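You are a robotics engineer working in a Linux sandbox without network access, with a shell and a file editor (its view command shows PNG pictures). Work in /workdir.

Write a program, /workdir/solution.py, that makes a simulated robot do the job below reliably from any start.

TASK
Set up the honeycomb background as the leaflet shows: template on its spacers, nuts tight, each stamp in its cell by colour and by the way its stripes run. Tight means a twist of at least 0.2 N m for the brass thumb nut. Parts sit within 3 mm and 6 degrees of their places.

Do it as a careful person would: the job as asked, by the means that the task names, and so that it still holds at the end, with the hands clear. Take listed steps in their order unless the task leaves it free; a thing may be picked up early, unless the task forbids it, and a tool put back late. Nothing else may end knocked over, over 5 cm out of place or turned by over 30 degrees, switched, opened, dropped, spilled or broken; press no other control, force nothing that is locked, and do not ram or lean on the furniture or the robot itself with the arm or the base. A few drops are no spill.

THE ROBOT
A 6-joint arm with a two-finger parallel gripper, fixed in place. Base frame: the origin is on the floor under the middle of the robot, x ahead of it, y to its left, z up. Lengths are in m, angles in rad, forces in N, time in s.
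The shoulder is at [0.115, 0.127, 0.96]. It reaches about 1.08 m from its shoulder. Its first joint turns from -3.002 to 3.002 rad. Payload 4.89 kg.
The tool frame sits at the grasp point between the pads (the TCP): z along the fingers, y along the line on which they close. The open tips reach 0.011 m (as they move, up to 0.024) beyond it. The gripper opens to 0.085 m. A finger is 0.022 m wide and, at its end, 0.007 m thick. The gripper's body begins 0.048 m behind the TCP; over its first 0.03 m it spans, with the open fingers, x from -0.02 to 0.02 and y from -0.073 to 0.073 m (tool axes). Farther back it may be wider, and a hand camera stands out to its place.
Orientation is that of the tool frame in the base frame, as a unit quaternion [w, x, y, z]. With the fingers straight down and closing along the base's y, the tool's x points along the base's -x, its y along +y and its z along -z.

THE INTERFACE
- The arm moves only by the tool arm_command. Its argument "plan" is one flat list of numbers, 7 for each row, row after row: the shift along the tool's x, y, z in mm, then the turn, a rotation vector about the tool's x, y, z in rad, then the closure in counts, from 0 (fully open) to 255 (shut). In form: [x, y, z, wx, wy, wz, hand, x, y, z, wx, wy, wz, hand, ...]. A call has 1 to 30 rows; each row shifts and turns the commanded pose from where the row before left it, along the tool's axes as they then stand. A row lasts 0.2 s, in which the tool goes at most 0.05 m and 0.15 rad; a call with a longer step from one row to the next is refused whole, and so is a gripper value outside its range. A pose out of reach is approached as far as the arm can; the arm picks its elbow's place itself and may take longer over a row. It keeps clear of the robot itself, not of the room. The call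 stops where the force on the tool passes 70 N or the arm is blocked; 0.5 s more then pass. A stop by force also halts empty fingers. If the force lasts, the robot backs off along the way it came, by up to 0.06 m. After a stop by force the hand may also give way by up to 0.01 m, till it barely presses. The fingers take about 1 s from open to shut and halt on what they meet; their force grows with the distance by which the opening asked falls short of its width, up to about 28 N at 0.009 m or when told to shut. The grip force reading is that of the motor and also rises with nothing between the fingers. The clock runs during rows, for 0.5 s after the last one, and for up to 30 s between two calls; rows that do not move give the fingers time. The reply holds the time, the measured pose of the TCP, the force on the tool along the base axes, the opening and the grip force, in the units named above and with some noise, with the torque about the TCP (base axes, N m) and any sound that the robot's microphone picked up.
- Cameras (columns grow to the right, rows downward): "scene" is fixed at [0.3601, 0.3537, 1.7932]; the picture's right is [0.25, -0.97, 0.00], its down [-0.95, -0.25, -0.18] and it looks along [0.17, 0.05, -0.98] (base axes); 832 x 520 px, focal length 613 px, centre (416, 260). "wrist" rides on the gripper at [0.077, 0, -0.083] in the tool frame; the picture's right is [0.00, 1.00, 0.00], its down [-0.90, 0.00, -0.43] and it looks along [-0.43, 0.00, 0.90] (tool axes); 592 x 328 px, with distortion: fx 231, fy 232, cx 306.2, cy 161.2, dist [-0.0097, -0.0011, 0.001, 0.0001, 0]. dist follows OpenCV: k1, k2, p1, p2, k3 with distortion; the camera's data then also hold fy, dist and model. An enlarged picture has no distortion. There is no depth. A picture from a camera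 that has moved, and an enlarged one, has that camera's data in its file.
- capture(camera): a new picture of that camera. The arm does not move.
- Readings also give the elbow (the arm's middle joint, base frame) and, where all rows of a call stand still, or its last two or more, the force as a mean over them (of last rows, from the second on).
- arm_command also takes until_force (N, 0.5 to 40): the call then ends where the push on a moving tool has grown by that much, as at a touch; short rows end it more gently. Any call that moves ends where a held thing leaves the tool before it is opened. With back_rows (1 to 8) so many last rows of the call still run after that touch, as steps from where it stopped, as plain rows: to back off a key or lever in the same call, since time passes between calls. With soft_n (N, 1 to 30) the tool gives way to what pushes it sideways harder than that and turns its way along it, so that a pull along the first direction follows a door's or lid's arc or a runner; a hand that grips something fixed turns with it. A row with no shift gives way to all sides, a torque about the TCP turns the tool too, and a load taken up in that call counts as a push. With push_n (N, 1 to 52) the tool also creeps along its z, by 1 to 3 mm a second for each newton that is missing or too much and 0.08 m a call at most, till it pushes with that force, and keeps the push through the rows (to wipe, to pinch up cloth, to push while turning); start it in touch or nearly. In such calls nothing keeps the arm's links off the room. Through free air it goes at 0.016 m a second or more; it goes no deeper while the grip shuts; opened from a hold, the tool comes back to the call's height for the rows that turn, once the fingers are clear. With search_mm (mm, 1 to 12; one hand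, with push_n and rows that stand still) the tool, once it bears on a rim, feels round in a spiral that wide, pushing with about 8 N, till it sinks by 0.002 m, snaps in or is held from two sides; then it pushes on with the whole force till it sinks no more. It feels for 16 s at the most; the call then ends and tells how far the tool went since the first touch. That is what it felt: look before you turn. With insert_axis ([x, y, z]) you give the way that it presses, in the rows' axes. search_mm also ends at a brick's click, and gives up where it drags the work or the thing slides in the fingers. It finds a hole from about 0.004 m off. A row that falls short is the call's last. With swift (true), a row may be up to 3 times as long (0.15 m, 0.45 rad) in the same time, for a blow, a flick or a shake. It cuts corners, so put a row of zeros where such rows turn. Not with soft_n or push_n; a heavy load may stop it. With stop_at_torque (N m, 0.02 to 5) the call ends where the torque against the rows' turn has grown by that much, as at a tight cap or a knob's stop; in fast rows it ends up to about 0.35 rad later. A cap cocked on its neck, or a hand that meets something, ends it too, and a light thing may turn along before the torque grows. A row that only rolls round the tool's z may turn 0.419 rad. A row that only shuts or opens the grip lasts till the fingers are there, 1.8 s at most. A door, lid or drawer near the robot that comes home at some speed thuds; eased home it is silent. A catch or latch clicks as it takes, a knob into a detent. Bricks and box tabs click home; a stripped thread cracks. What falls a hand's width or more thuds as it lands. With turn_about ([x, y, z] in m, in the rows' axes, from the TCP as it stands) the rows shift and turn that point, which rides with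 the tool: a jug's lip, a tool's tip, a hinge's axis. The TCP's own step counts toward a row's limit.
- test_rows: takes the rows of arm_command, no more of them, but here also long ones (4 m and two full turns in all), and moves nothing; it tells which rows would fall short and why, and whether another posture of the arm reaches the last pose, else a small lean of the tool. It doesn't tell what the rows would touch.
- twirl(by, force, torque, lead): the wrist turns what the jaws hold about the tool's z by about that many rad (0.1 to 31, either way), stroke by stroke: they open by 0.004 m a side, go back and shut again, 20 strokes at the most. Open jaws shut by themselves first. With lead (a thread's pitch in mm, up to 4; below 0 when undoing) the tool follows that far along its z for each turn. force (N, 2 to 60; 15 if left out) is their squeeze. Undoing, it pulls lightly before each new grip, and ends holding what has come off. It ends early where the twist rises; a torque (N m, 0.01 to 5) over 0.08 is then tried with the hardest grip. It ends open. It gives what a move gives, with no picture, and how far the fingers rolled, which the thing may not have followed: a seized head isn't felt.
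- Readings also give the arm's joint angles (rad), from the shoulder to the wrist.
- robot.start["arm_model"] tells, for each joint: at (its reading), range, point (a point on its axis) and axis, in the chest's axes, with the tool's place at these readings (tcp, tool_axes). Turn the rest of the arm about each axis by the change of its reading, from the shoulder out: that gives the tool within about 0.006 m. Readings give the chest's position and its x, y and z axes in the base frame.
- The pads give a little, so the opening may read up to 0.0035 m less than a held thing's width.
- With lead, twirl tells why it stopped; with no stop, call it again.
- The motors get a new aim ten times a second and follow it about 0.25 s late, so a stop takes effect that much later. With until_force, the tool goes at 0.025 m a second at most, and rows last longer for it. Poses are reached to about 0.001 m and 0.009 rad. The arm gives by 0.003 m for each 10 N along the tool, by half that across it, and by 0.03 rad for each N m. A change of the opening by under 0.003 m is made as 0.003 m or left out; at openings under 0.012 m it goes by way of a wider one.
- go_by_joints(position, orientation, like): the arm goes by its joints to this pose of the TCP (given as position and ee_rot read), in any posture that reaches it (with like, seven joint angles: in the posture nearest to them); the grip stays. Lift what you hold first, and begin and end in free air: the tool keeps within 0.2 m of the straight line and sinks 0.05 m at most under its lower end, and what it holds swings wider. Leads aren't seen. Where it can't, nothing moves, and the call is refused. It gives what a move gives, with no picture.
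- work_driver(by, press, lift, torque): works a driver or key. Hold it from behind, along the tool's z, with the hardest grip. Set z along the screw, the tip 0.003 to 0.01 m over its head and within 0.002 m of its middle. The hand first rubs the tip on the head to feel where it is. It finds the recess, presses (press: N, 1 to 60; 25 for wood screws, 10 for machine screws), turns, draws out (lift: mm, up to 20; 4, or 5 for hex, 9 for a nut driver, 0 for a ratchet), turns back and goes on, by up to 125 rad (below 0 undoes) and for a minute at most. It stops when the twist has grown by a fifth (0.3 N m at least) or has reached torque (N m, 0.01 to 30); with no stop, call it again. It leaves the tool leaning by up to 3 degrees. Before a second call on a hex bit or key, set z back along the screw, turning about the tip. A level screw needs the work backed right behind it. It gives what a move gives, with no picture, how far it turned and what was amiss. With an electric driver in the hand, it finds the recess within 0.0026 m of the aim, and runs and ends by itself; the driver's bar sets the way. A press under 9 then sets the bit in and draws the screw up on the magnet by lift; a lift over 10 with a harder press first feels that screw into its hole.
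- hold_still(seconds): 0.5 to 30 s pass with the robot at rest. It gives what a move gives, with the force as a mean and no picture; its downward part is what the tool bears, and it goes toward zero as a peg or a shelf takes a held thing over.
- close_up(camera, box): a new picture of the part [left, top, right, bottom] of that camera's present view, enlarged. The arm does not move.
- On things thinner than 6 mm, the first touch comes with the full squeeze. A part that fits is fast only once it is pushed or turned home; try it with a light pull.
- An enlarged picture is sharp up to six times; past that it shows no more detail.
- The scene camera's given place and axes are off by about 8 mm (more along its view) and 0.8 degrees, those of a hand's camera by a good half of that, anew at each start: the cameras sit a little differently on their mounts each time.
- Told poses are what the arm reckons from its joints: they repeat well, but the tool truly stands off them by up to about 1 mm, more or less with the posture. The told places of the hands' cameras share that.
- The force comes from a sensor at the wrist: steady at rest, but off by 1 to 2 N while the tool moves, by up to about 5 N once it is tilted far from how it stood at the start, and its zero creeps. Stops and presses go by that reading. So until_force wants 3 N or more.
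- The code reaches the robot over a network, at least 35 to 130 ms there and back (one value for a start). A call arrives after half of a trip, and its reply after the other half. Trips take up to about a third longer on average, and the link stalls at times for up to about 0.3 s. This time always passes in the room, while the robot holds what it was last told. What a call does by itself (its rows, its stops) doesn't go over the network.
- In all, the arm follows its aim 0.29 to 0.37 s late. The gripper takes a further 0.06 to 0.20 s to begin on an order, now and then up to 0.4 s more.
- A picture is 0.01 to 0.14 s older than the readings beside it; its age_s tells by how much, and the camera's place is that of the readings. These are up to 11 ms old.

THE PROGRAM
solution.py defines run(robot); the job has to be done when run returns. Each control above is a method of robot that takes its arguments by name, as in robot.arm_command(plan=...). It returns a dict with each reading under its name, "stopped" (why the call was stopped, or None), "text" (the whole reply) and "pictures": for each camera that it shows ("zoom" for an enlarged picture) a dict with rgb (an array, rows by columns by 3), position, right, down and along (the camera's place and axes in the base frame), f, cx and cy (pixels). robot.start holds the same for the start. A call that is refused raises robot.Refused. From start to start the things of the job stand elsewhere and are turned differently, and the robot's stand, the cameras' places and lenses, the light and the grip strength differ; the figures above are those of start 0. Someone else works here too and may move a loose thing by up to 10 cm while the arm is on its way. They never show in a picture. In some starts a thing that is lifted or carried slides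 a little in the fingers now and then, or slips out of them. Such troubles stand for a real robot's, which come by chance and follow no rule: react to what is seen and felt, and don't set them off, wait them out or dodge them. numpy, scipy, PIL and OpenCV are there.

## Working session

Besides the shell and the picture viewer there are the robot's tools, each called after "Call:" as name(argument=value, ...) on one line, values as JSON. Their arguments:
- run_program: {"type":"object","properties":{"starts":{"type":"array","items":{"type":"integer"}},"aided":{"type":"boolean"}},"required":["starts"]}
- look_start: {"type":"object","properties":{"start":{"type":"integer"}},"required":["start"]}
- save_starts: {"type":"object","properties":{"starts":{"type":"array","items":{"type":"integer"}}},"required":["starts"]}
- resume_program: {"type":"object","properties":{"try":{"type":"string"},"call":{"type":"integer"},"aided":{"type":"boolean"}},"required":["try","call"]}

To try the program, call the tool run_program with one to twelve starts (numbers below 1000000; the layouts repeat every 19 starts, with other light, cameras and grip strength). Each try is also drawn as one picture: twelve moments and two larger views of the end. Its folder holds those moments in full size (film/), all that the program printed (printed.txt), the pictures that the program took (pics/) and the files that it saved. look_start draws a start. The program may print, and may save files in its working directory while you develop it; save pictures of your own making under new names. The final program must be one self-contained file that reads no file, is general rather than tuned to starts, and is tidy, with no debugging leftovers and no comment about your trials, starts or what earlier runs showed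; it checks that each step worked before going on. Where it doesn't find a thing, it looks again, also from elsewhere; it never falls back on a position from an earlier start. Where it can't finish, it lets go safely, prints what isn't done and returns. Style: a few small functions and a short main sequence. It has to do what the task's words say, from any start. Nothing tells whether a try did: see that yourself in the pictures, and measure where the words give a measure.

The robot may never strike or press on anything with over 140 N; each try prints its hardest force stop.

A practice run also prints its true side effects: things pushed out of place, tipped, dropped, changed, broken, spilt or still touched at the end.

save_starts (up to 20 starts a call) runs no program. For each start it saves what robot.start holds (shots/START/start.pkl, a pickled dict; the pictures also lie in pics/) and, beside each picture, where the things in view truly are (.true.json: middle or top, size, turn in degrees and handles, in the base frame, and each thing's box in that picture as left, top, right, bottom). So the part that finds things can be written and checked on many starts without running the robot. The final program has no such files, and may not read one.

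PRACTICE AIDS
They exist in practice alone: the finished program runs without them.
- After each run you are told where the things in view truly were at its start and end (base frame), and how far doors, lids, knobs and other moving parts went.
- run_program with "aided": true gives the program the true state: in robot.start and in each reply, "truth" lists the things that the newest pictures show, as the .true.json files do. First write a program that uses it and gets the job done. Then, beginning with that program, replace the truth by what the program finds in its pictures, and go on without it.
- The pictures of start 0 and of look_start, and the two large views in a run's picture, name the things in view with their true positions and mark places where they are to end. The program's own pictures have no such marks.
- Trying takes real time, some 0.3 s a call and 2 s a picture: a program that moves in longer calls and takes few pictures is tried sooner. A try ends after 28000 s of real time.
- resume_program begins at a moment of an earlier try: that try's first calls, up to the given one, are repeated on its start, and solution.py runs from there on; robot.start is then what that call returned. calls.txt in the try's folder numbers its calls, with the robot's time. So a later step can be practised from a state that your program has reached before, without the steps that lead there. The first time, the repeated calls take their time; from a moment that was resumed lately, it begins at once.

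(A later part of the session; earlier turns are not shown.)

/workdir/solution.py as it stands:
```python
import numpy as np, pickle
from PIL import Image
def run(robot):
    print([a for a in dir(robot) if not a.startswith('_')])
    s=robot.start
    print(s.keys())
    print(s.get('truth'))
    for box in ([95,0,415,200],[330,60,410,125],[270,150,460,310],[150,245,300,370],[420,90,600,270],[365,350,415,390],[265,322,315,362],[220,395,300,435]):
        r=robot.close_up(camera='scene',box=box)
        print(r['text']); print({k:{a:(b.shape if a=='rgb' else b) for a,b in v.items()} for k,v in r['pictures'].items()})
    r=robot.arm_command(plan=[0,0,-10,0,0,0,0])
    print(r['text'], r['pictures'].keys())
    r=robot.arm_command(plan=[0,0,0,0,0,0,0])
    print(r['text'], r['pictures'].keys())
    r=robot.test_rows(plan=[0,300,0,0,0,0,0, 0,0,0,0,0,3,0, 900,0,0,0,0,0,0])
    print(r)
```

View /tmp/m0.png

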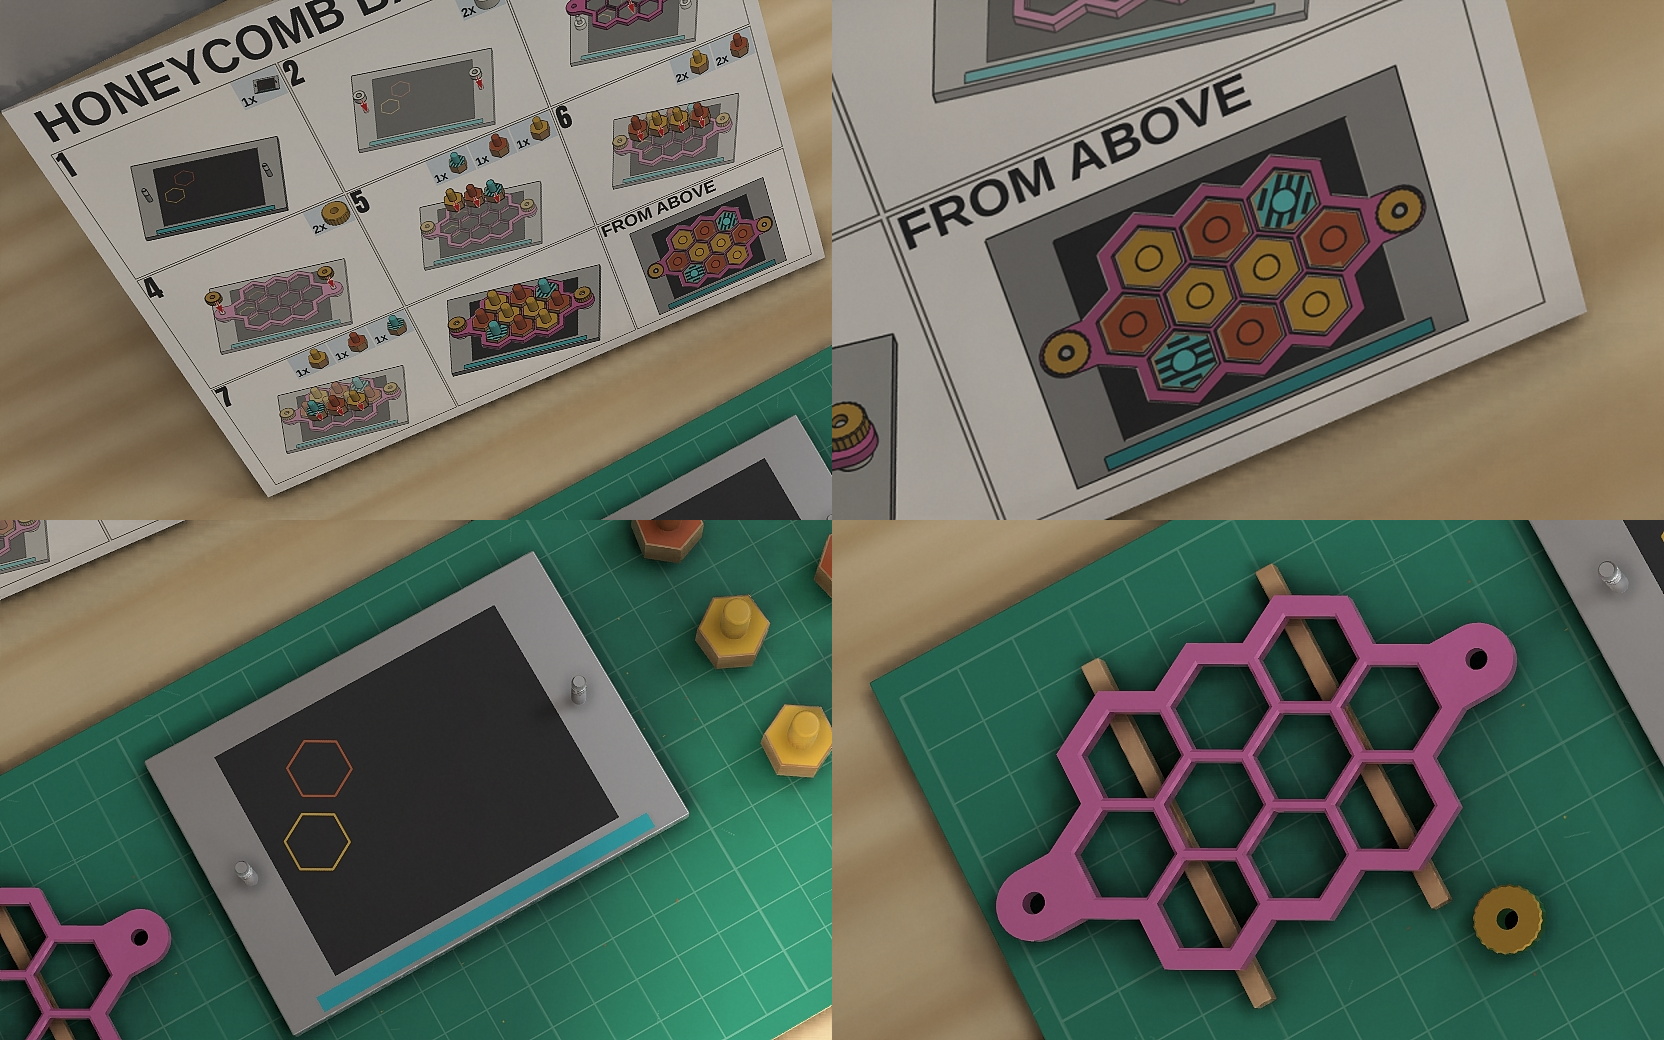

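View /tmp/m1.png

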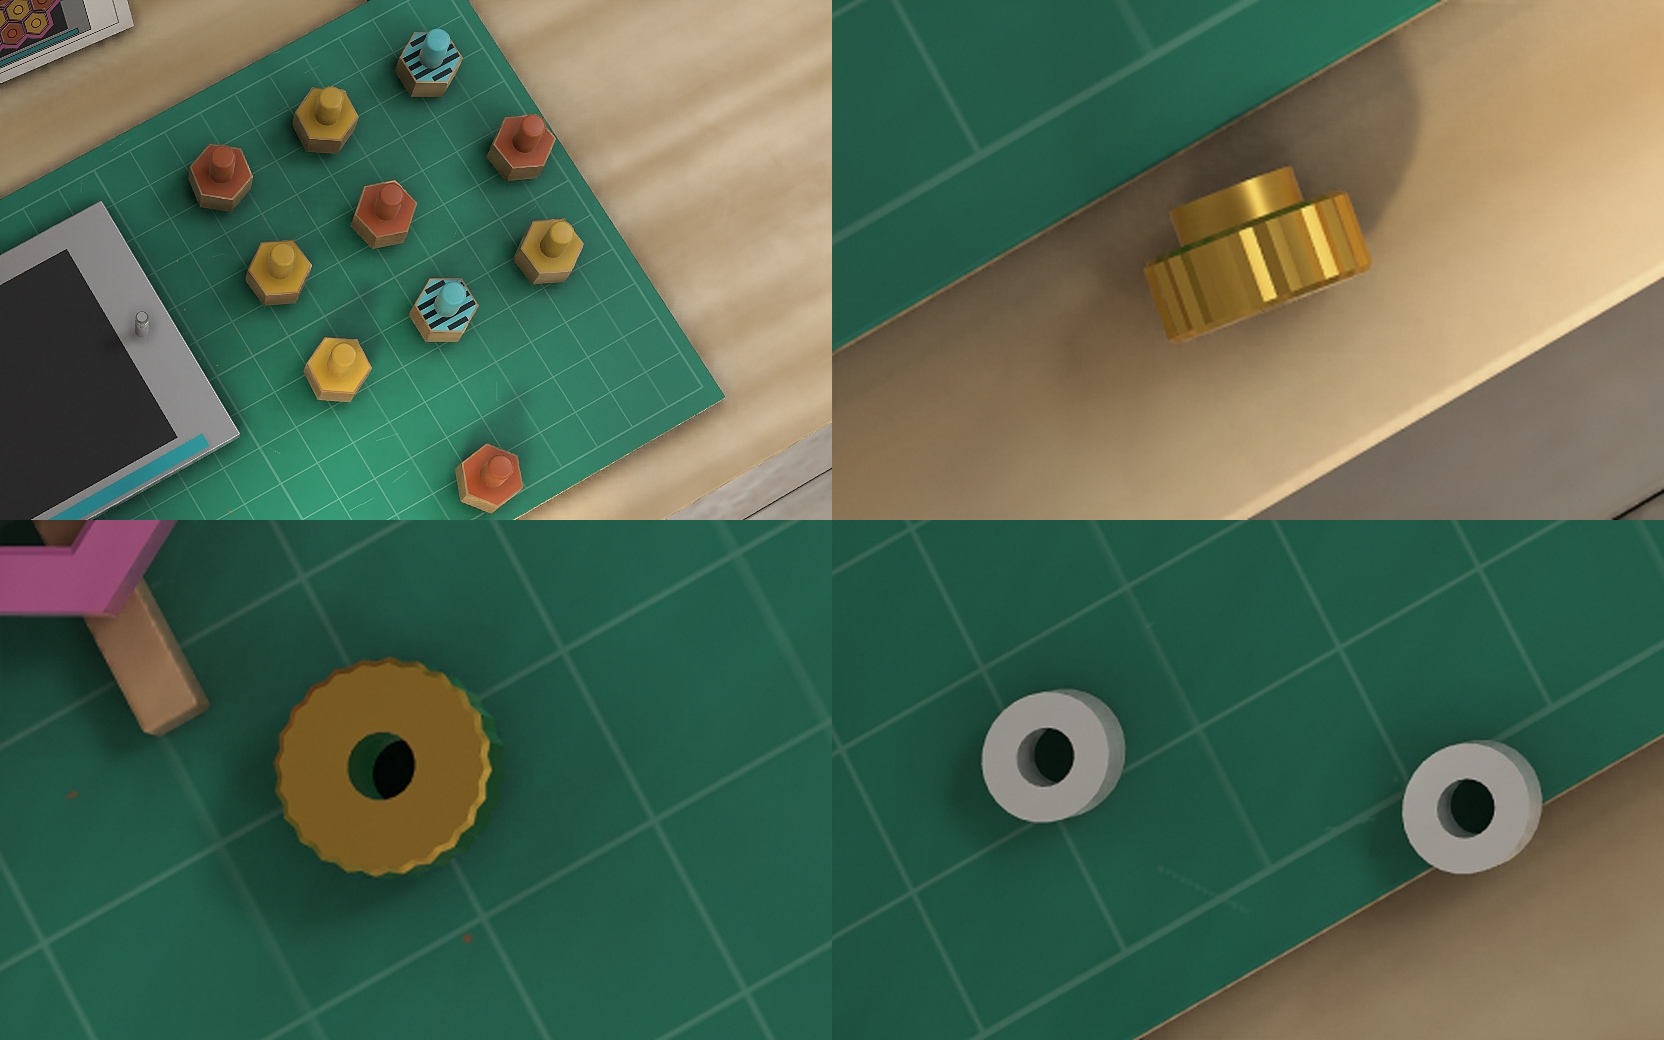

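```bash
cd /workdir; python3 -c "
import json,pickle,numpy as np
c=np.sqrt(.5)
for s in range(19):
    t=json.load(open(f'shots/{s}/pics/000_scene.true.json'))['things']
    tp=[x for x in t if 'templ' in x['name']][0]['centre']
    o=np.array(tp[:2])-np.array([-0.156,0.219])
    R=np.array([[c,-c],[c,c]])
    print(s,'board',(R@o).round(2),'tmpl r %.3f'%np.hypot(tp[0]-.06,tp[1]),'stamps r',sorted([round(float(np.hypot(x['centre'][0]-.06,x['centre'][1])),3) for x in t if 'stamp' in x['name']])[-3:])
    print('    ',[(x['name'][:2],*((R@(np.array(x['centre'][:2])-o))*1000).round().astype(int).tolist(),int(x['yaw']+45)) for x in t if 'board' not in x['name'] and 'templ' not in x['name']])
    d=pickle.load(open(f'shots/{s}/start.pkl','rb')); w=d['pictures']['wrist']; print('    ',w['cx'],w['cy'],w['fy'],w['dist'])
" | cut -c1-400 | head -60
```

```text
0 board [0.05 0.71] tmpl r 0.758 stamps r [0.798, 0.819, 0.847]
     [('wh', -325, -120, 118), ('wh', -271, -161, 182), ('go', 190, 35, 5), ('co', 190, 105, -9), ('st', 264, -35, 0), ('co', 265, 35, 12), ('go', 264, 105, -4), ('go', 339, -35, 5), ('co', 361, 30, 6), ('st', 339, 105, 0), ('co', 234, -138, 98), ('go', 190, -35, -4), ('br', -203, -56, 141), ('br', -77, -182, 171)]
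     306.2 161.2 232.0 [-0.0097 -0.0011  0.001   0.0001  0.    ]
1 board [-0.05  0.76] tmpl r 0.842 stamps r [0.829, 0.841, 0.863]
     [('wh', -363, -163, -54), ('wh', -267, -163, 116), ('go', 190, 35, 5), ('co', 190, 105, -9), ('st', 258, -76, -105), ('co', 276, 47, 167), ('go', 265, 105, -4), ('go', 438, -71, 136), ('co', 340, 35, -9), ('st', 361, 103, -21), ('co', 166, -105, -9), ('go', 190, -35, -4), ('br', -189, -134, 210), ('br', -56, -141, -117)]
     306.2 161.2 232.0 [-0.0097 -0.0011  0.001   0.0001  0.    ]
2 board [0.05 0.66] tmpl r 0.711 stamps r [0.749, 0.772, 0.802]
     [('wh', -325, -135, -130), ('wh', -257, -125, 183), ('go', 190, 35, 5), ('co', 191, 105, -9), ('st', 255, -70, 123), ('co', 265, 35, 12), ('go', 266, 105, -4), ('go', 389, -59, 133), ('co', 330, 20, 51), ('st', 341, 105, 0), ('co', 158, -115, 48), ('go', 191, -35, -4), ('br', -170, -142, 149), ('br', -107, -108, 177)]
     306.2 161.2 232.0 [-0.0097 -0.0011  0.001   0.0001  0.    ]
3 board [-0.1   0.81] tmpl r 0.909 stamps r [0.876, 0.881, 0.895]
     [('wh', -330, -180, 187), ('wh', -285, -98, 115), ('go', 190, 35, 5), ('co', 163, 108, 65), ('st', 266, -35, 0), ('co', 265, 35, 12), ('go', 266, 105, -4), ('go', 453, 42, -59), ('co', 363, 25, 107), ('st', 341, 105, 0), ('co', 213, -129, -91), ('go', 204, -23, 175), ('br', -204, -180, 5), ('br', -76, -116, 168)]
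     306.2 161.2 232.0 [-0.0097 -0.0011  0.001   0.0001  0.    ]
4 board [0.05 0.71] tmpl r 0.758 stamps r [0.819, 0.831, 0.847]
     [('wh', -303, -88, -56), ('wh', -264, -148, 41), ('go', 190, 35, 5), ('co', 159, 127, 170), ('st', 264, -35, 0), ('co', 265, 35, 12), ('go', 264, 105, -4), ('go', 440, 33, 65), ('co', 340, 35, -9), ('st', 339, 105, 0), ('co', 238, -106, 27), ('go', 190, -35, -4), ('br', -190, -174, 59), ('br', -103, -113, -73)]
     306.2 161.2 232.0 [-0.0097 -0.0011  0.001   0.0001  0.    ]
5 board [-0.05  0.81] tmpl r 0.887 stamps r [0.874, 0.897, 0.907]
     [('wh', -364, -120, 166), ('wh', -216, -134, 78), ('go', 190, 35, 5), ('co', 174, 102, 215), ('st', 264, -49, -78), ('co', 283, 49, -93), ('go', 255, 115, 45), ('go', 379, -25, 40), ('co', 340, 35, -9), ('st', 339, 105, 0), ('co', 200, -153, 148), ('go', 190, -35, -4), ('br', -190, -95, 0), ('br', -152, -149, 86)]
     306.2 161.2 232.0 [-0.0097 -0.0011  0.001   0.0001  0.    ]
6 board [0.   0.71] tmpl r 0.776 stamps r [0.802, 0.804, 0.828]
     [('wh', -335, -124, 52), ('wh', -274, -162, -78), ('go', 190, 35, 5), ('co', 201, 119, 72), ('st', 266, -51, 209), ('co', 265, 35, 12), ('go', 265, 105, -4), ('go', 411, -2, -48), ('co', 340, 35, -9), ('st', 340, 105, 0), ('co', 164, -156, 160), ('go', 203, -33, 72), ('br', -144, -110, 85), ('br', -21, -120, 104)]
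     306.2 161.2 232.0 [-0.0097 -0.0011  0.001   0.0001  0.    ]
7 board [0.1  0.81] tmpl r 0.838 stamps r [0.907, 0.93, 0.959]
     [('wh', -289, -149, 7), ('wh', -231, -98, 38), ('go', 163, 34, 83), ('co', 190, 105, -9), ('st', 264, -35, 0), ('co', 286, 38, 169), ('go', 264, 105, -4), ('go', 429, -4, 170), ('co', 340, 35, -9), ('st', 339, 105, 0), ('co', 233, -98, -125), ('go', 202, -40, -1), ('br', -174, -132, -59), ('br', -105, -161, 187)]
     306.2 161.2 232.0 [-0.0097 -0.0011  0.001   0.0001  0.    ]
8 board [-0.1   0.76] tmpl r 0.864 stamps r [0.831, 0.842, 0.846]
     [('wh', -369, -96, 198), ('wh', -257, -129, 114), ('go', 190, 35, 5), ('co', 203, 122, 144), ('st', 265, -60, 147), ('co', 266, 14, -91), ('go', 264, 105, -4), ('go', 446, 4, -84), ('co', 340, 35, -9), ('st', 339, 105, 0), ('co', 165, -158, 41), ('go', 158, -38, -87), ('br', -179, -180, -7), ('br', -151, -84, 136)]
     306.2 161.2 232.0 [-0.0097 -0.0011  0.001   0.0001  0.    ]
9 board [-0.1   0.76] tmpl r 0.864 stamps r [0.828, 0.831, 0.846]
     [('wh', -373, -156, 45), ('wh', -260, -95, 0), ('go', 190, 35, 5), ('co', 162, 110, 147), ('st', 264, -35, 0), ('co', 265, 35, 12), ('go', 264, 105, -4), ('go', 412, -81, 51), ('co', 340, 35, -9), ('st', 339, 105, 0), ('co', 134, -135, 58), ('go', 190, -35, -4), ('br', -239, -164, -87), ('br', -176, -107, -107)]
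     306.2 161.2 232.0 [-0.0097 -0.0011  0.001   0.0001  0.    ]
10 board [0.   0.71] tmpl r 0.776 stamps r [0.807, 0.826, 0.828]
     [('wh', -295, -179, 13), ('wh', -220, -122, 54), ('go', 190, 35, 5), ('co', 176, 128, 26), ('st', 251, -80, 89), ('co', 274, 27, 103), ('go', 281, 89, -116), ('go', 453, 49, 93), ('co', 340, 35, -9), ('st', 340, 105, 0), ('co', 220, -182, 35), ('go', 190, -35, -4), ('br', -196, -175, 156), ('br', -93, -164, 105)]
     306.2 161.2 232.0 [-0.0097 -0.0011  0.001   0.0001  0.    ]
11 board [0.1  0.71] tmpl r 0.742 stamps r [0.826, 0.837, 0.868]
     [('wh', -349, -97, 46), ('wh', -276, -148, -32), ('go', 173, 63, -105), ('co', 175, 124, 31), ('st', 281, -61, -41), ('co', 265, 35, 12), ('go', 265, 104, -4), ('go', 412, -23, -49), ('co', 351, 45, 9), ('st', 340, 104, 0), ('co', 245, -148, -7), ('go', 190, -36, -4), ('br', -175, -179, -72), ('br', -94, -180, 186)]
     306.2 161.2 232.0 [-0.0097 -0.0011  0.001   0.0001  0.    ]
12 board [0.05 0.86] tmpl r 0.900 stamps r [0.944, 0.962, 0.975]
     [('wh', -319, -156, 36), ('wh', -224, -162, 72), ('go', 190, 35, 5), ('co', 190, 105, -9), ('st', 288, -23, 194), ('co', 265, 35, 12), ('go', 264, 105, -4), ('go', 429, -37, -111), ('co', 346, 6, 72), ('st', 336, 94, 74), ('co', 191, -182, -74), ('go', 190, -35, -4), ('br', -185, -117, 95), ('br', -62, -173, -24)]
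     306.2 161.2 232.0 [-0.0097 -0.0011  0.001   0.0001  0.    ]
13 board [-0.05  0.81] tmpl r 0.887 stamps r [0.889, 0.889, 0.907]
     [('wh', -336, -177, 1), ('wh', -255, -176, 146), ('go', 167, 33, 222), ('co', 161, 118, -129), ('st', 264, -35, 0), ('co', 265, 35, 12), ('go', 264, 105, -4), ('go', 353, -77, 217), ('co', 340, 35, -9), ('st', 339, 105, 0), ('co', 174, -161, 100), ('go', 202, -42, 176), ('br', -222, -100, 130), ('br', -170, -180, 4)]
     306.2 161.2 232.0 [-0.0097 -0.0011  0.001   0.0001  0.    ]
14 board [-0.05  0.81] tmpl r 0.887 stamps r [0.888, 0.889, 0.907]
     [('wh', -354, -107, 127), ('wh', -296, -161, -74), ('go', 190, 35, 5), ('co', 156, 117, -14), ('st', 240, -63, 7), ('co', 265, 35, 12), ('go', 264, 105, -4), ('go', 387, -63, 8), ('co', 332, 45, 197), ('st', 339, 105, 0), ('co', 219, -181, 117), ('go', 190, -35, -4), ('br', -182, -151, -60), ('br', -45, -123, -98)]
     306.2 161.2 232.0 [-0.0097 -0.0011  0.001   0.0001  0.    ]
15 board [-0.05  0.81] tmpl r 0.887 stamps r [0.878, 0.889, 0.907]
     [('wh', -298, -161, -27), ('wh', -261, -95, 0), ('go', 190, 35, 5), ('co', 190, 105, -9), ('st', 264, -35, 0), ('co', 265, 35, 12), ('go', 264, 105, -4), ('go', 317, -59, -3), ('co', 340, 35, -9), ('st', 339, 105, 0), ('co', 155, -152, -54), ('go', 162, -37, 118), ('br', -227, -153, -48), ('br', -198, -86, 136)]
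     306.2 161.2 232.0 [-0.0097 -0.0011  0.001   0.0001  0.    ]
16 board [-0.05  0.71] tmpl r 0.798 stamps r [0.791, 0.812, 0.817]
     [('wh', -385, -98, -83), ('wh', -328, -99, 71), ('go', 173, 35, 202), ('co', 190, 104, -9), ('st', 258, -47, 110), ('co', 265, 35, 12), ('go', 265, 104, -4), ('go', 453, 59, 49), ('co', 340, 35, -9), ('st', 331, 113, 221), ('co', 240, -158, -77), ('go', 190, -36, -4), ('br', -172, -108, 222), ('br', -125, -95, 0)]
     306.2 161.2 232.0 [-0.0097 -0.0011  0.001   0.0001  0.    ]
17 board [0.1  0.71] tmpl r 0.742 stamps r [0.821, 0.839, 0.868]
     [('wh', -380, -156, 112), ('wh', -286, -175, -124), ('go', 189, 62, 223), ('co', 161, 124, -2), ('st', 265, -36, 0), ('co', 265, 35, 12), ('go', 256, 110, -57), ('go', 408, -32, 118), ('co', 340, 35, -9), ('st', 340, 104, 0), ('co', 146, -159, 144), ('go', 163, -23, 153), ('br', -222, -174, 63), ('br', -95, -164, 187)]
     306.2 161.2 232.0 [-0.0097 -0.0011  0.001   0.0001  0.    ]
18 board [-0.05  0.76] tmpl r 0.842 stamps r [0.829, 0.841, 0.859]
     [('wh', -359, -108, 215), ('wh', -286, -149, -55), ('go', 164, 18, 118), ('co', 190, 105, -9), ('st', 265, -35, 0), ('co', 256, 41, 44), ('go', 265, 105, -4), ('go', 359, -71, -109), ('co', 340, 35, -9), ('st', 340, 105, 0), ('co', 226, -115, -105), ('go', 153, -79, 183), ('br', -192, -150, -84), ('br', -122, -146, 223)]
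     306.2 161.2 232.0 [-0.0097 -0.0011  0.001   0.0001  0.    ]
```

Call:
save_starts(starts=[19,20,38,57])

```text
shots/19: start.pkl, pics/000_scene.true.json, pics/000_wrist.true.json
shots/20: start.pkl, pics/000_scene.true.json, pics/000_wrist.true.json
shots/38: start.pkl, pics/000_scene.true.json, pics/000_wrist.true.json
shots/57: start.pkl, pics/000_scene.true.json, pics/000_wrist.true.json
```

```bash
cd /workdir; python3 -c "
from PIL import Image
im=Image.new('RGB',(1664,1040))
for i,s in enumerate([19,38,57,20]):
    im.paste(Image.open(f'/workdir/shots/{s}/pics/000_scene.png'),(832*(i%2),520*(i//2)))
im.save(f'/tmp/m0.png')
import json,pickle
for s in (0,19,38,57):
    t=json.load(open(f'shots/{s}/pics/000_scene.true.json'))['things']
    print([x['centre'][:2]+[x['yaw']] for x in t][:6])
    d=pickle.load(open(f'shots/{s}/start.pkl','rb')); print(d['position'],d['pictures']['scene']['position'],d['pictures']['scene']['f'])
"
```

```text
[[0.382, 0.686, -45.0], [0.223, 0.612, 73.0], [0.233, 0.545, 137.0], [0.697, 0.357, -40.0], [0.746, 0.407, -54.0], [0.7, 0.255, -45.0]]
[0.4359, -0.0178, 0.9949] [0.3601 0.3537 1.7932] 613.1
[[0.382, 0.686, -45.0], [0.223, 0.612, 73.0], [0.233, 0.545, 137.0], [0.697, 0.357, -40.0], [0.746, 0.407, -54.0], [0.7, 0.255, -45.0]]
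[0.4338, 0.4133, 1.079] [0.3693 0.2892 1.7474] 704.6
[[0.382, 0.686, -45.0], [0.223, 0.612, 73.0], [0.233, 0.545, 137.0], [0.697, 0.357, -40.0], [0.746, 0.407, -54.0], [0.7, 0.255, -45.0]]
[0.5574, 0.0618, 0.9875] [0.2217 0.3533 1.7188] 569.2
[[0.382, 0.686, -45.0], [0.223, 0.612, 73.0], [0.233, 0.545, 137.0], [0.697, 0.357, -40.0], [0.746, 0.407, -54.0], [0.7, 0.255, -45.0]]
[0.3018, 0.3714, 0.9931] [0.4075 0.2923 1.7539] 714.3
```

View /tmp/m0.png

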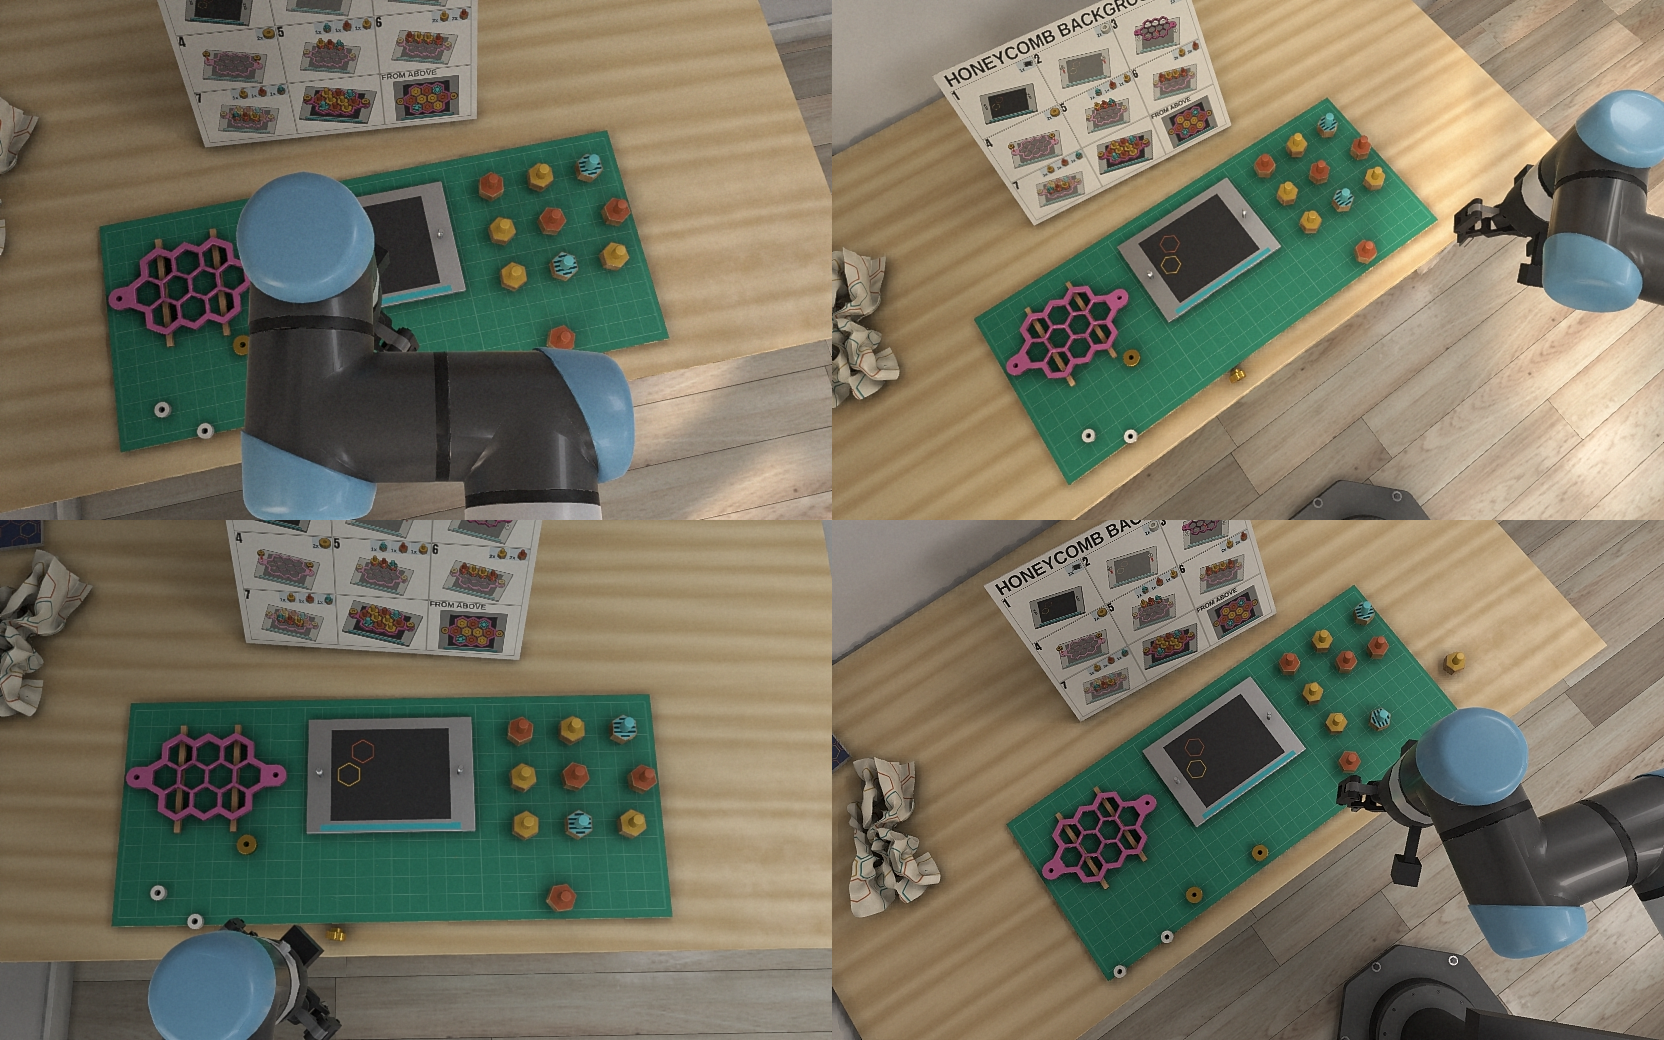

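```bash
mkdir -p /workdir/dev; cd /workdir; cat > dev/lib0.py <<'EOF'
import numpy as np, pickle
from scipy.spatial.transform import Rotation as Rot
def pose(R,p):
    T=np.eye(4); T[:3,:3]=R; T[:3,3]=p; return T
def rv(v): return Rot.from_rotvec(v).as_matrix()
def down(yaw,pitch=0,roll=0):
    return rv([0,0,yaw])@np.diag([-1.,1,-1])@rv([0,pitch,0])@rv([roll,0,0])
class Arm:
    def __init__(s,robot):
        s.robot=robot; s.r=robot.start; s.hand=0; s.log=[]
    @property
    def T(s):
        w,x,y,z=s.r['ee_rot']; return pose(Rot.from_quat([x,y,z,w]).as_matrix(),s.r['position'])
    def rows(s,A,B,step=.045,turn=.14):
        w=Rot.from_matrix(A[:3,:3].T@B[:3,:3]).as_rotvec(); d=B[:3,3]-A[:3,3]
        n=int(max(1,np.ceil(np.linalg.norm(d)/step),np.ceil(np.linalg.norm(w)/turn)))
        return [[*(1000*(A[:3,:3]@rv(w*i/n)).T@d/n),*(w/n),s.hand] for i in range(n)]
    def cmd(s,rows,**k):
        s.r=s.robot.arm_command(plan=[float(v) for r in rows for v in r],**k); return s.r
    def go(s,*goals,step=.045,turn=.14,**k):
        rows=[];A=s.T
        for B in goals: rows+=s.rows(A,B,step,turn); A=B
        for i in range(0,len(rows),30):
            s.cmd(rows[i:i+30],**k)
            if s.r['stopped']: break
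        E=np.linalg.inv(s.T)@B
        print('go err',((B[:3,3]-s.T[:3,3])*1000).round(2),Rot.from_matrix(E[:3,:3]).as_rotvec().round(4),s.r['stopped'],'F',s.r['contact_force'],'t',s.r['clock'])
        return s.r
    def grip(s,hand):
        s.hand=hand; s.cmd([[0,0,0,0,0,0,hand]]); print('grip',hand,s.r['grip_width'],s.r['finger_force'],s.r['contact_force'],s.r['clock']); return s.r['grip_width']
    def zoom(s,box=(0,0,592,328),tag='',cam='wrist'):
        r=s.robot.close_up(camera=cam,box=[int(v) for v in box]); p=r['pictures']['zoom']
        s.log.append(dict(tag=tag,pic=p,r={k:v for k,v in s.r.items() if k!='pictures'},truth=r.get('truth'))); return p
    def cap(s,cam='wrist',tag=''):
        r=s.robot.capture(camera=cam); p=r['pictures'][cam]
        s.log.append(dict(tag=tag,pic=p,r={k:v for k,v in s.r.items() if k!='pictures'},truth=r.get('truth'))); return p
    def zoom_at(s,P,size,tag=''):
        q=np.linalg.inv(s.T)@np.r_[P,1]; q=q[:3]-[.077,0,-.083]
        z=q@[-.433,0,.901]; u=306+231*q[1]/z; v=161+232*(q@[-.901,0,-.433])/z; h=max(231*size/z/2,27.4); w=h*592/328
        u=np.clip(u,w,592-w) if w<296 else 296; v=np.clip(v,h,328-h) if h<164 else 164
        return s.zoom([max(u-w,0),max(v-h,0),min(u+w,592),min(v+h,328)],tag)
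    def save(s): pickle.dump(s.log,open('log.pkl','wb'))
def things(r,name): return [t for t in r['truth'] if name in t['name']]
def board(robot):
    tp=np.array(things(robot.start,'template')[0]['centre'])
    return pose(rv([0,0,-np.pi/4]),[tp[0]+.156,tp[1]-.219,.749])
def at(B,*p): return (B@np.r_[p,1])[:3]
EOF
cat > dev/p1.py <<'EOF'
def run(robot):
    a=Arm(robot); B=board(robot); Y=np.pi/4
    C=at(B,0,.045,.008)
    a.go(pose(down(Y),at(B,0,-.05,.33)))
    a.cap(tag='survey'); a.zoom(tag='survey')
    a.go(pose(down(Y,-.4),at(B,0.05,0,.22)))
    a.zoom(tag='leaflet')
    for yaw,pitch,roll in ((0,0,0),(-1.3,0,0),(1.3,0,0),(0,.4,0),(0,-.3,0),(0,0,.35),(0,0,-.35)):
        R=down(Y+yaw,pitch,roll)
        a.go(pose(R,C-R@[0,0,.11]))
        a.zoom_at(C,.2,'plate')
        if pitch==0 and roll==0:
            for sx in (-1,1): a.zoom_at(at(B,sx*.1,.045,.025),.05,'stud')
    for t in robot.start['truth']:
        if 'stamp' in t['name'] and t is not things(robot.start,'strip')[0] and t is not things(robot.start,'gold')[0]: continue
        P=np.array(t['centre'])
        a.go(pose(down(Y),P+[0,0,.09]))
        a.zoom_at(P,.16 if 'templ' in t['name'] else .07,t['name'])
    a.go(pose(down(Y),C+[0,0,.1]))
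    for h in (0,100,180,255):
        a.grip(h); a.zoom(tag='fingers')
    a.cap('scene')
    a.save()
EOF
cat dev/lib0.py dev/p1.py > solution.py
```

```text
(no output)
```

Call:
run_program(starts=[0], aided=true)

```text
start 0: the program ran to its end; ended at 47 s after 49 calls; force stops 0; side effects: none; picture: runs/005_start0/film.png
truly, at the start (base frame, m): honeycomb template middle [0.382, 0.686, 0.761], turned -45.0 degrees; white spacer middle [0.223, 0.612, 0.754], turned 73.0 degrees; white spacer middle [0.233, 0.545, 0.754], turned 137.0 degrees; gold hexagon stamp middle [0.697, 0.357, 0.774], turned -40.0 degrees; copper hexagon stamp middle [0.746, 0.407, 0.774], turned -54.0 degrees; striped hexagon stamp middle [0.7, 0.255, 0.774], turned -45.0 degrees; copper hexagon stamp middle [0.75, 0.304, 0.774], turned -33.0 degrees; gold hexagon stamp middle [0.799, 0.354, 0.774], turned -49.0 degrees; gold hexagon stamp middle [0.753, 0.202, 0.774], turned -40.0 degrees; copper hexagon stamp middle [0.814, 0.233, 0.774], turned -39.0 degrees; striped hexagon stamp middle [0.852, 0.301, 0.774], turned -45.0 degrees; copper hexagon stamp middle [0.606, 0.204, 0.774], turned 53.0 degrees; gold hexagon stamp middle [0.647, 0.308, 0.774], turned -49.0 degrees; brass thumb nut middle [0.355, 0.571, 0.757], turned 96.0 degrees; brass thumb nut middle [0.355, 0.393, 0.753], turned 126.0 degrees
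truly, at the end (base frame, m): honeycomb template middle [0.382, 0.686, 0.761], turned -45.0 degrees; white spacer middle [0.223, 0.612, 0.754], turned 73.0 degrees; white spacer middle [0.233, 0.545, 0.754], turned 137.0 degrees; gold hexagon stamp middle [0.697, 0.357, 0.774], turned -40.0 degrees; copper hexagon stamp middle [0.746, 0.407, 0.774], turned -54.0 degrees; striped hexagon stamp middle [0.7, 0.255, 0.774], turned -45.0 degrees; copper hexagon stamp middle [0.75, 0.304, 0.774], turned -33.0 degrees; gold hexagon stamp middle [0.799, 0.354, 0.774], turned -49.0 degrees; gold hexagon stamp middle [0.753, 0.202, 0.774], turned -40.0 degrees; copper hexagon stamp middle [0.814, 0.233, 0.774], turned -39.0 degrees; striped hexagon stamp middle [0.852, 0.301, 0.774], turned -45.0 degrees; copper hexagon stamp middle [0.606, 0.204, 0.774], turned 53.0 degrees; gold hexagon stamp middle [0.647, 0.308, 0.774], turned -49.0 degrees; brass thumb nut middle [0.355, 0.571, 0.757], turned 96.0 degrees; brass thumb nut middle [0.355, 0.393, 0.753], turned 126.0 degrees; stamp platform middle [0.569, 0.499, 0.77], turned -45.0 degrees
go err [ 0.54 -1.56  0.3 ] [ 0.0023 -0.0055  0.0005] None F [-0.1, 0.1, 0.5] t 2.9
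go err [-0.64  1.94 -0.5 ] [-0.003   0.0066 -0.001 ] None F [0.4, 0.0, -0.9] t 4.5
go err [ 0.02 -0.68  0.3 ] [-0.0029 -0.0034 -0.0014] None F [0.6, 0.3, 0.3] t 5.9
go err [-0.68  0.22  0.1 ] [ 0.0039 -0.001   0.0052] None F [-0.3, -1.0, -0.3] t 8.8
go err [-0.78  0.32  0.3 ] [0. 0. 0.] None F [-0.8, -0.1, -0.3] t 13.7
go err [ 0.71 -0.09 -0.08] [-0.0028 -0.0023 -0.003 ] None F [0.0, -0.8, 0.7] t 16.7
go err [-0.27  0.53  0.29] [ 0.0036  0.0059 -0.0009] None F [0.2, -0.7, -0.3] t 18.7
go err [0.15 0.09 0.23] [ 0.0009 -0.0034 -0.0012] None F [-0.4, -1.0, -0.3] t 20.3
go err [-0.81  0.05  0.03] [ 0.0012 -0.0024 -0.0003] None F [-0.4, 0.0, 0.3] t 22.2
go err [-0.7  0.1  0.7] [ 0.0003  0.0045 -0.0014] None F [-0.5, -0.4, -0.4] t 25.2
go err [ 1.1 -0.1 -0.4] [-0.0029 -0.0034 -0.0014] None F [-0.9, -0.7, -0.3] t 27.6
go err [-0.6  0.1 -0.4] [0.0037 0.0015 0.005 ] None F [0.0, -0.3, 0.0] t 28.9
go err [-0.1  1.  -1. ] [-0.0008  0.0018 -0.0014] None F [0.5, -0.5, 0.1] t 32.1
go err [ 1.  -0.3 -1. ] [ 0.0008 -0.0018 -0.0014] None F [-0.5, -0.4, -0.5] t 33.5
go err [-0.7  0.8  1.8] [-0.0003 -0.0045 -0.0014] None F [-0.2, -1.1, -0.5] t 37.3
go err [-0.3 -0.8  0.4] [-0.0052  0.0022  0.0068] None F [0.0, 0.0, 0.1] t 39.7
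go err [ 0.02 -0.08  0.1 ] [ 0.0045 -0.0003 -0.0014] None F [-0.4, -0.1, 0.1] t 41.8
grip 0 0.0852 0.1 [-0.5, -0.4, -0.3] 42.6
grip 100 0.0524 0.0 [-0.7, -0.3, -0.4] 44.2
grip 180 0.0252 0.1 [-0.3, -0.7, -0.3] 45.6
grip 255 0.0 21.0 [-0.3, -0.2, -0.2] 47.1
```

```bash
cd /workdir; ls runs; d=$(ls -d runs/*start0 | tail -1); ls $d $d/pics | head -20; cat $d/printed.txt
```

```text
002_start1
003_start0
005_start0
runs/005_start0:
calls.txt
film
film.png
log.pkl
pics
printed.txt
solution.py

runs/005_start0/pics:
000_scene.json
000_scene.png
000_wrist.json
000_wrist.png
002_wrist.json
002_wrist.png
003_zoom.json
003_zoom.png
005_zoom.json
005_zoom.png
go err [ 0.54 -1.56  0.3 ] [ 0.0023 -0.0055  0.0005] None F [-0.1, 0.1, 0.5] t 2.9
go err [-0.64  1.94 -0.5 ] [-0.003   0.0066 -0.001 ] None F [0.4, 0.0, -0.9] t 4.5
go err [ 0.02 -0.68  0.3 ] [-0.0029 -0.0034 -0.0014] None F [0.6, 0.3, 0.3] t 5.9
go err [-0.68  0.22  0.1 ] [ 0.0039 -0.001   0.0052] None F [-0.3, -1.0, -0.3] t 8.8
go err [-0.78  0.32  0.3 ] [0. 0. 0.] None F [-0.8, -0.1, -0.3] t 13.7
go err [ 0.71 -0.09 -0.08] [-0.0028 -0.0023 -0.003 ] None F [0.0, -0.8, 0.7] t 16.7
go err [-0.27  0.53  0.29] [ 0.0036  0.0059 -0.0009] None F [0.2, -0.7, -0.3] t 18.7
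go err [0.15 0.09 0.23] [ 0.0009 -0.0034 -0.0012] None F [-0.4, -1.0, -0.3] t 20.3
go err [-0.81  0.05  0.03] [ 0.0012 -0.0024 -0.0003] None F [-0.4, 0.0, 0.3] t 22.2
go err [-0.7  0.1  0.7] [ 0.0003  0.0045 -0.0014] None F [-0.5, -0.4, -0.4] t 25.2
go err [ 1.1 -0.1 -0.4] [-0.0029 -0.0034 -0.0014] None F [-0.9, -0.7, -0.3] t 27.6
go err [-0.6  0.1 -0.4] [0.0037 0.0015 0.005 ] None F [0.0, -0.3, 0.0] t 28.9
go err [-0.1  1.  -1. ] [-0.0008  0.0018 -0.0014] None F [0.5, -0.5, 0.1] t 32.1
go err [ 1.  -0.3 -1. ] [ 0.0008 -0.0018 -0.0014] None F [-0.5, -0.4, -0.5] t 33.5
go err [-0.7  0.8  1.8] [-0.0003 -0.0045 -0.0014] None F [-0.2, -1.1, -0.5] t 37.3
go err [-0.3 -0.8  0.4] [-0.0052  0.0022  0.0068] None F [0.0, 0.0, 0.1] t 39.7
go err [ 0.02 -0.08  0.1 ] [ 0.0045 -0.0003 -0.0014] None F [-0.4, -0.1, 0.1] t 41.8
grip 0 0.0852 0.1 [-0.5, -0.4, -0.3] 42.6
grip 100 0.0524 0.0 [-0.7, -0.3, -0.4] 44.2
grip 180 0.0252 0.1 [-0.3, -0.7, -0.3] 45.6
grip 255 0.0 21.0 [-0.3, -0.2, -0.2] 47.1
```

```bash
cd /workdir; cat > dev/mont.py <<'EOF'
import sys,pickle,numpy as np
from PIL import Image,ImageDraw
def mont(ims,out,cols=3,labels=None,scale=1):
    w=int(max(i.shape[1] for i in ims)*scale);h=int(max(i.shape[0] for i in ims)*scale)
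    im=Image.new('RGB',(w*cols,h*((len(ims)+cols-1)//cols)))
    for k,i in enumerate(ims):
        p=Image.fromarray(np.ascontiguousarray(i).astype(np.uint8))
        if scale!=1: p=p.resize((int(p.width*scale),int(p.height*scale)),Image.LANCZOS)
        if labels: ImageDraw.Draw(p).text((3,3),str(labels[k]),fill=(255,255,0))
        im.paste(p,(w*(k%cols),h*(k//cols)))
    im.save(out)
if __name__=='__main__':
    L=pickle.load(open(sys.argv[1]+'/log.pkl','rb'))
    idx=eval(sys.argv[2]) if len(sys.argv)>2 else range(len(L))
    idx=[i for i in idx if i<len(L)]
    print([(i,l['tag']) for i,l in enumerate(L)] if len(sys.argv)<=2 else '')
    mont([L[i]['pic']['rgb'] for i in idx],'/tmp/m.png',int(sys.argv[3]) if len(sys.argv)>3 else 3,[f"{i} {L[i]['tag']}" for i in idx])
EOF
python3 dev/mont.py runs/005_start0; python3 dev/mont.py runs/005_start0 'range(12)'; cp /tmp/m.png /tmp/m0.png;  python3 dev/mont.py runs/005_start0 'range(16,27)'; python3 -c "
import pickle
L=pickle.load(open('runs/005_start0/log.pkl','rb'))
print([t for t in L[3]['truth'] if 'platf' in t['name']])"
```

```text
[(0, 'survey'), (1, 'survey'), (2, 'leaflet'), (3, 'plate'), (4, 'stud'), (5, 'stud'), (6, 'plate'), (7, 'stud'), (8, 'stud'), (9, 'plate'), (10, 'stud'), (11, 'stud'), (12, 'plate'), (13, 'plate'), (14, 'plate'), (15, 'plate'), (16, 'honeycomb template'), (17, 'white spacer'), (18, 'white spacer'), (19, 'gold hexagon stamp'), (20, 'striped hexagon stamp'), (21, 'brass thumb nut'), (22, 'brass thumb nut'), (23, 'fingers'), (24, 'fingers'), (25, 'fingers'), (26, 'fingers'), (27, '')]


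[{'name': 'stamp platform', 'centre': [0.569, 0.499, 0.77], 'size': [0.24, 0.17, 0.042], 'yaw': -45.0, 'tilt': 0, 'foot_top_z': [0.749, 0.791]}]
```

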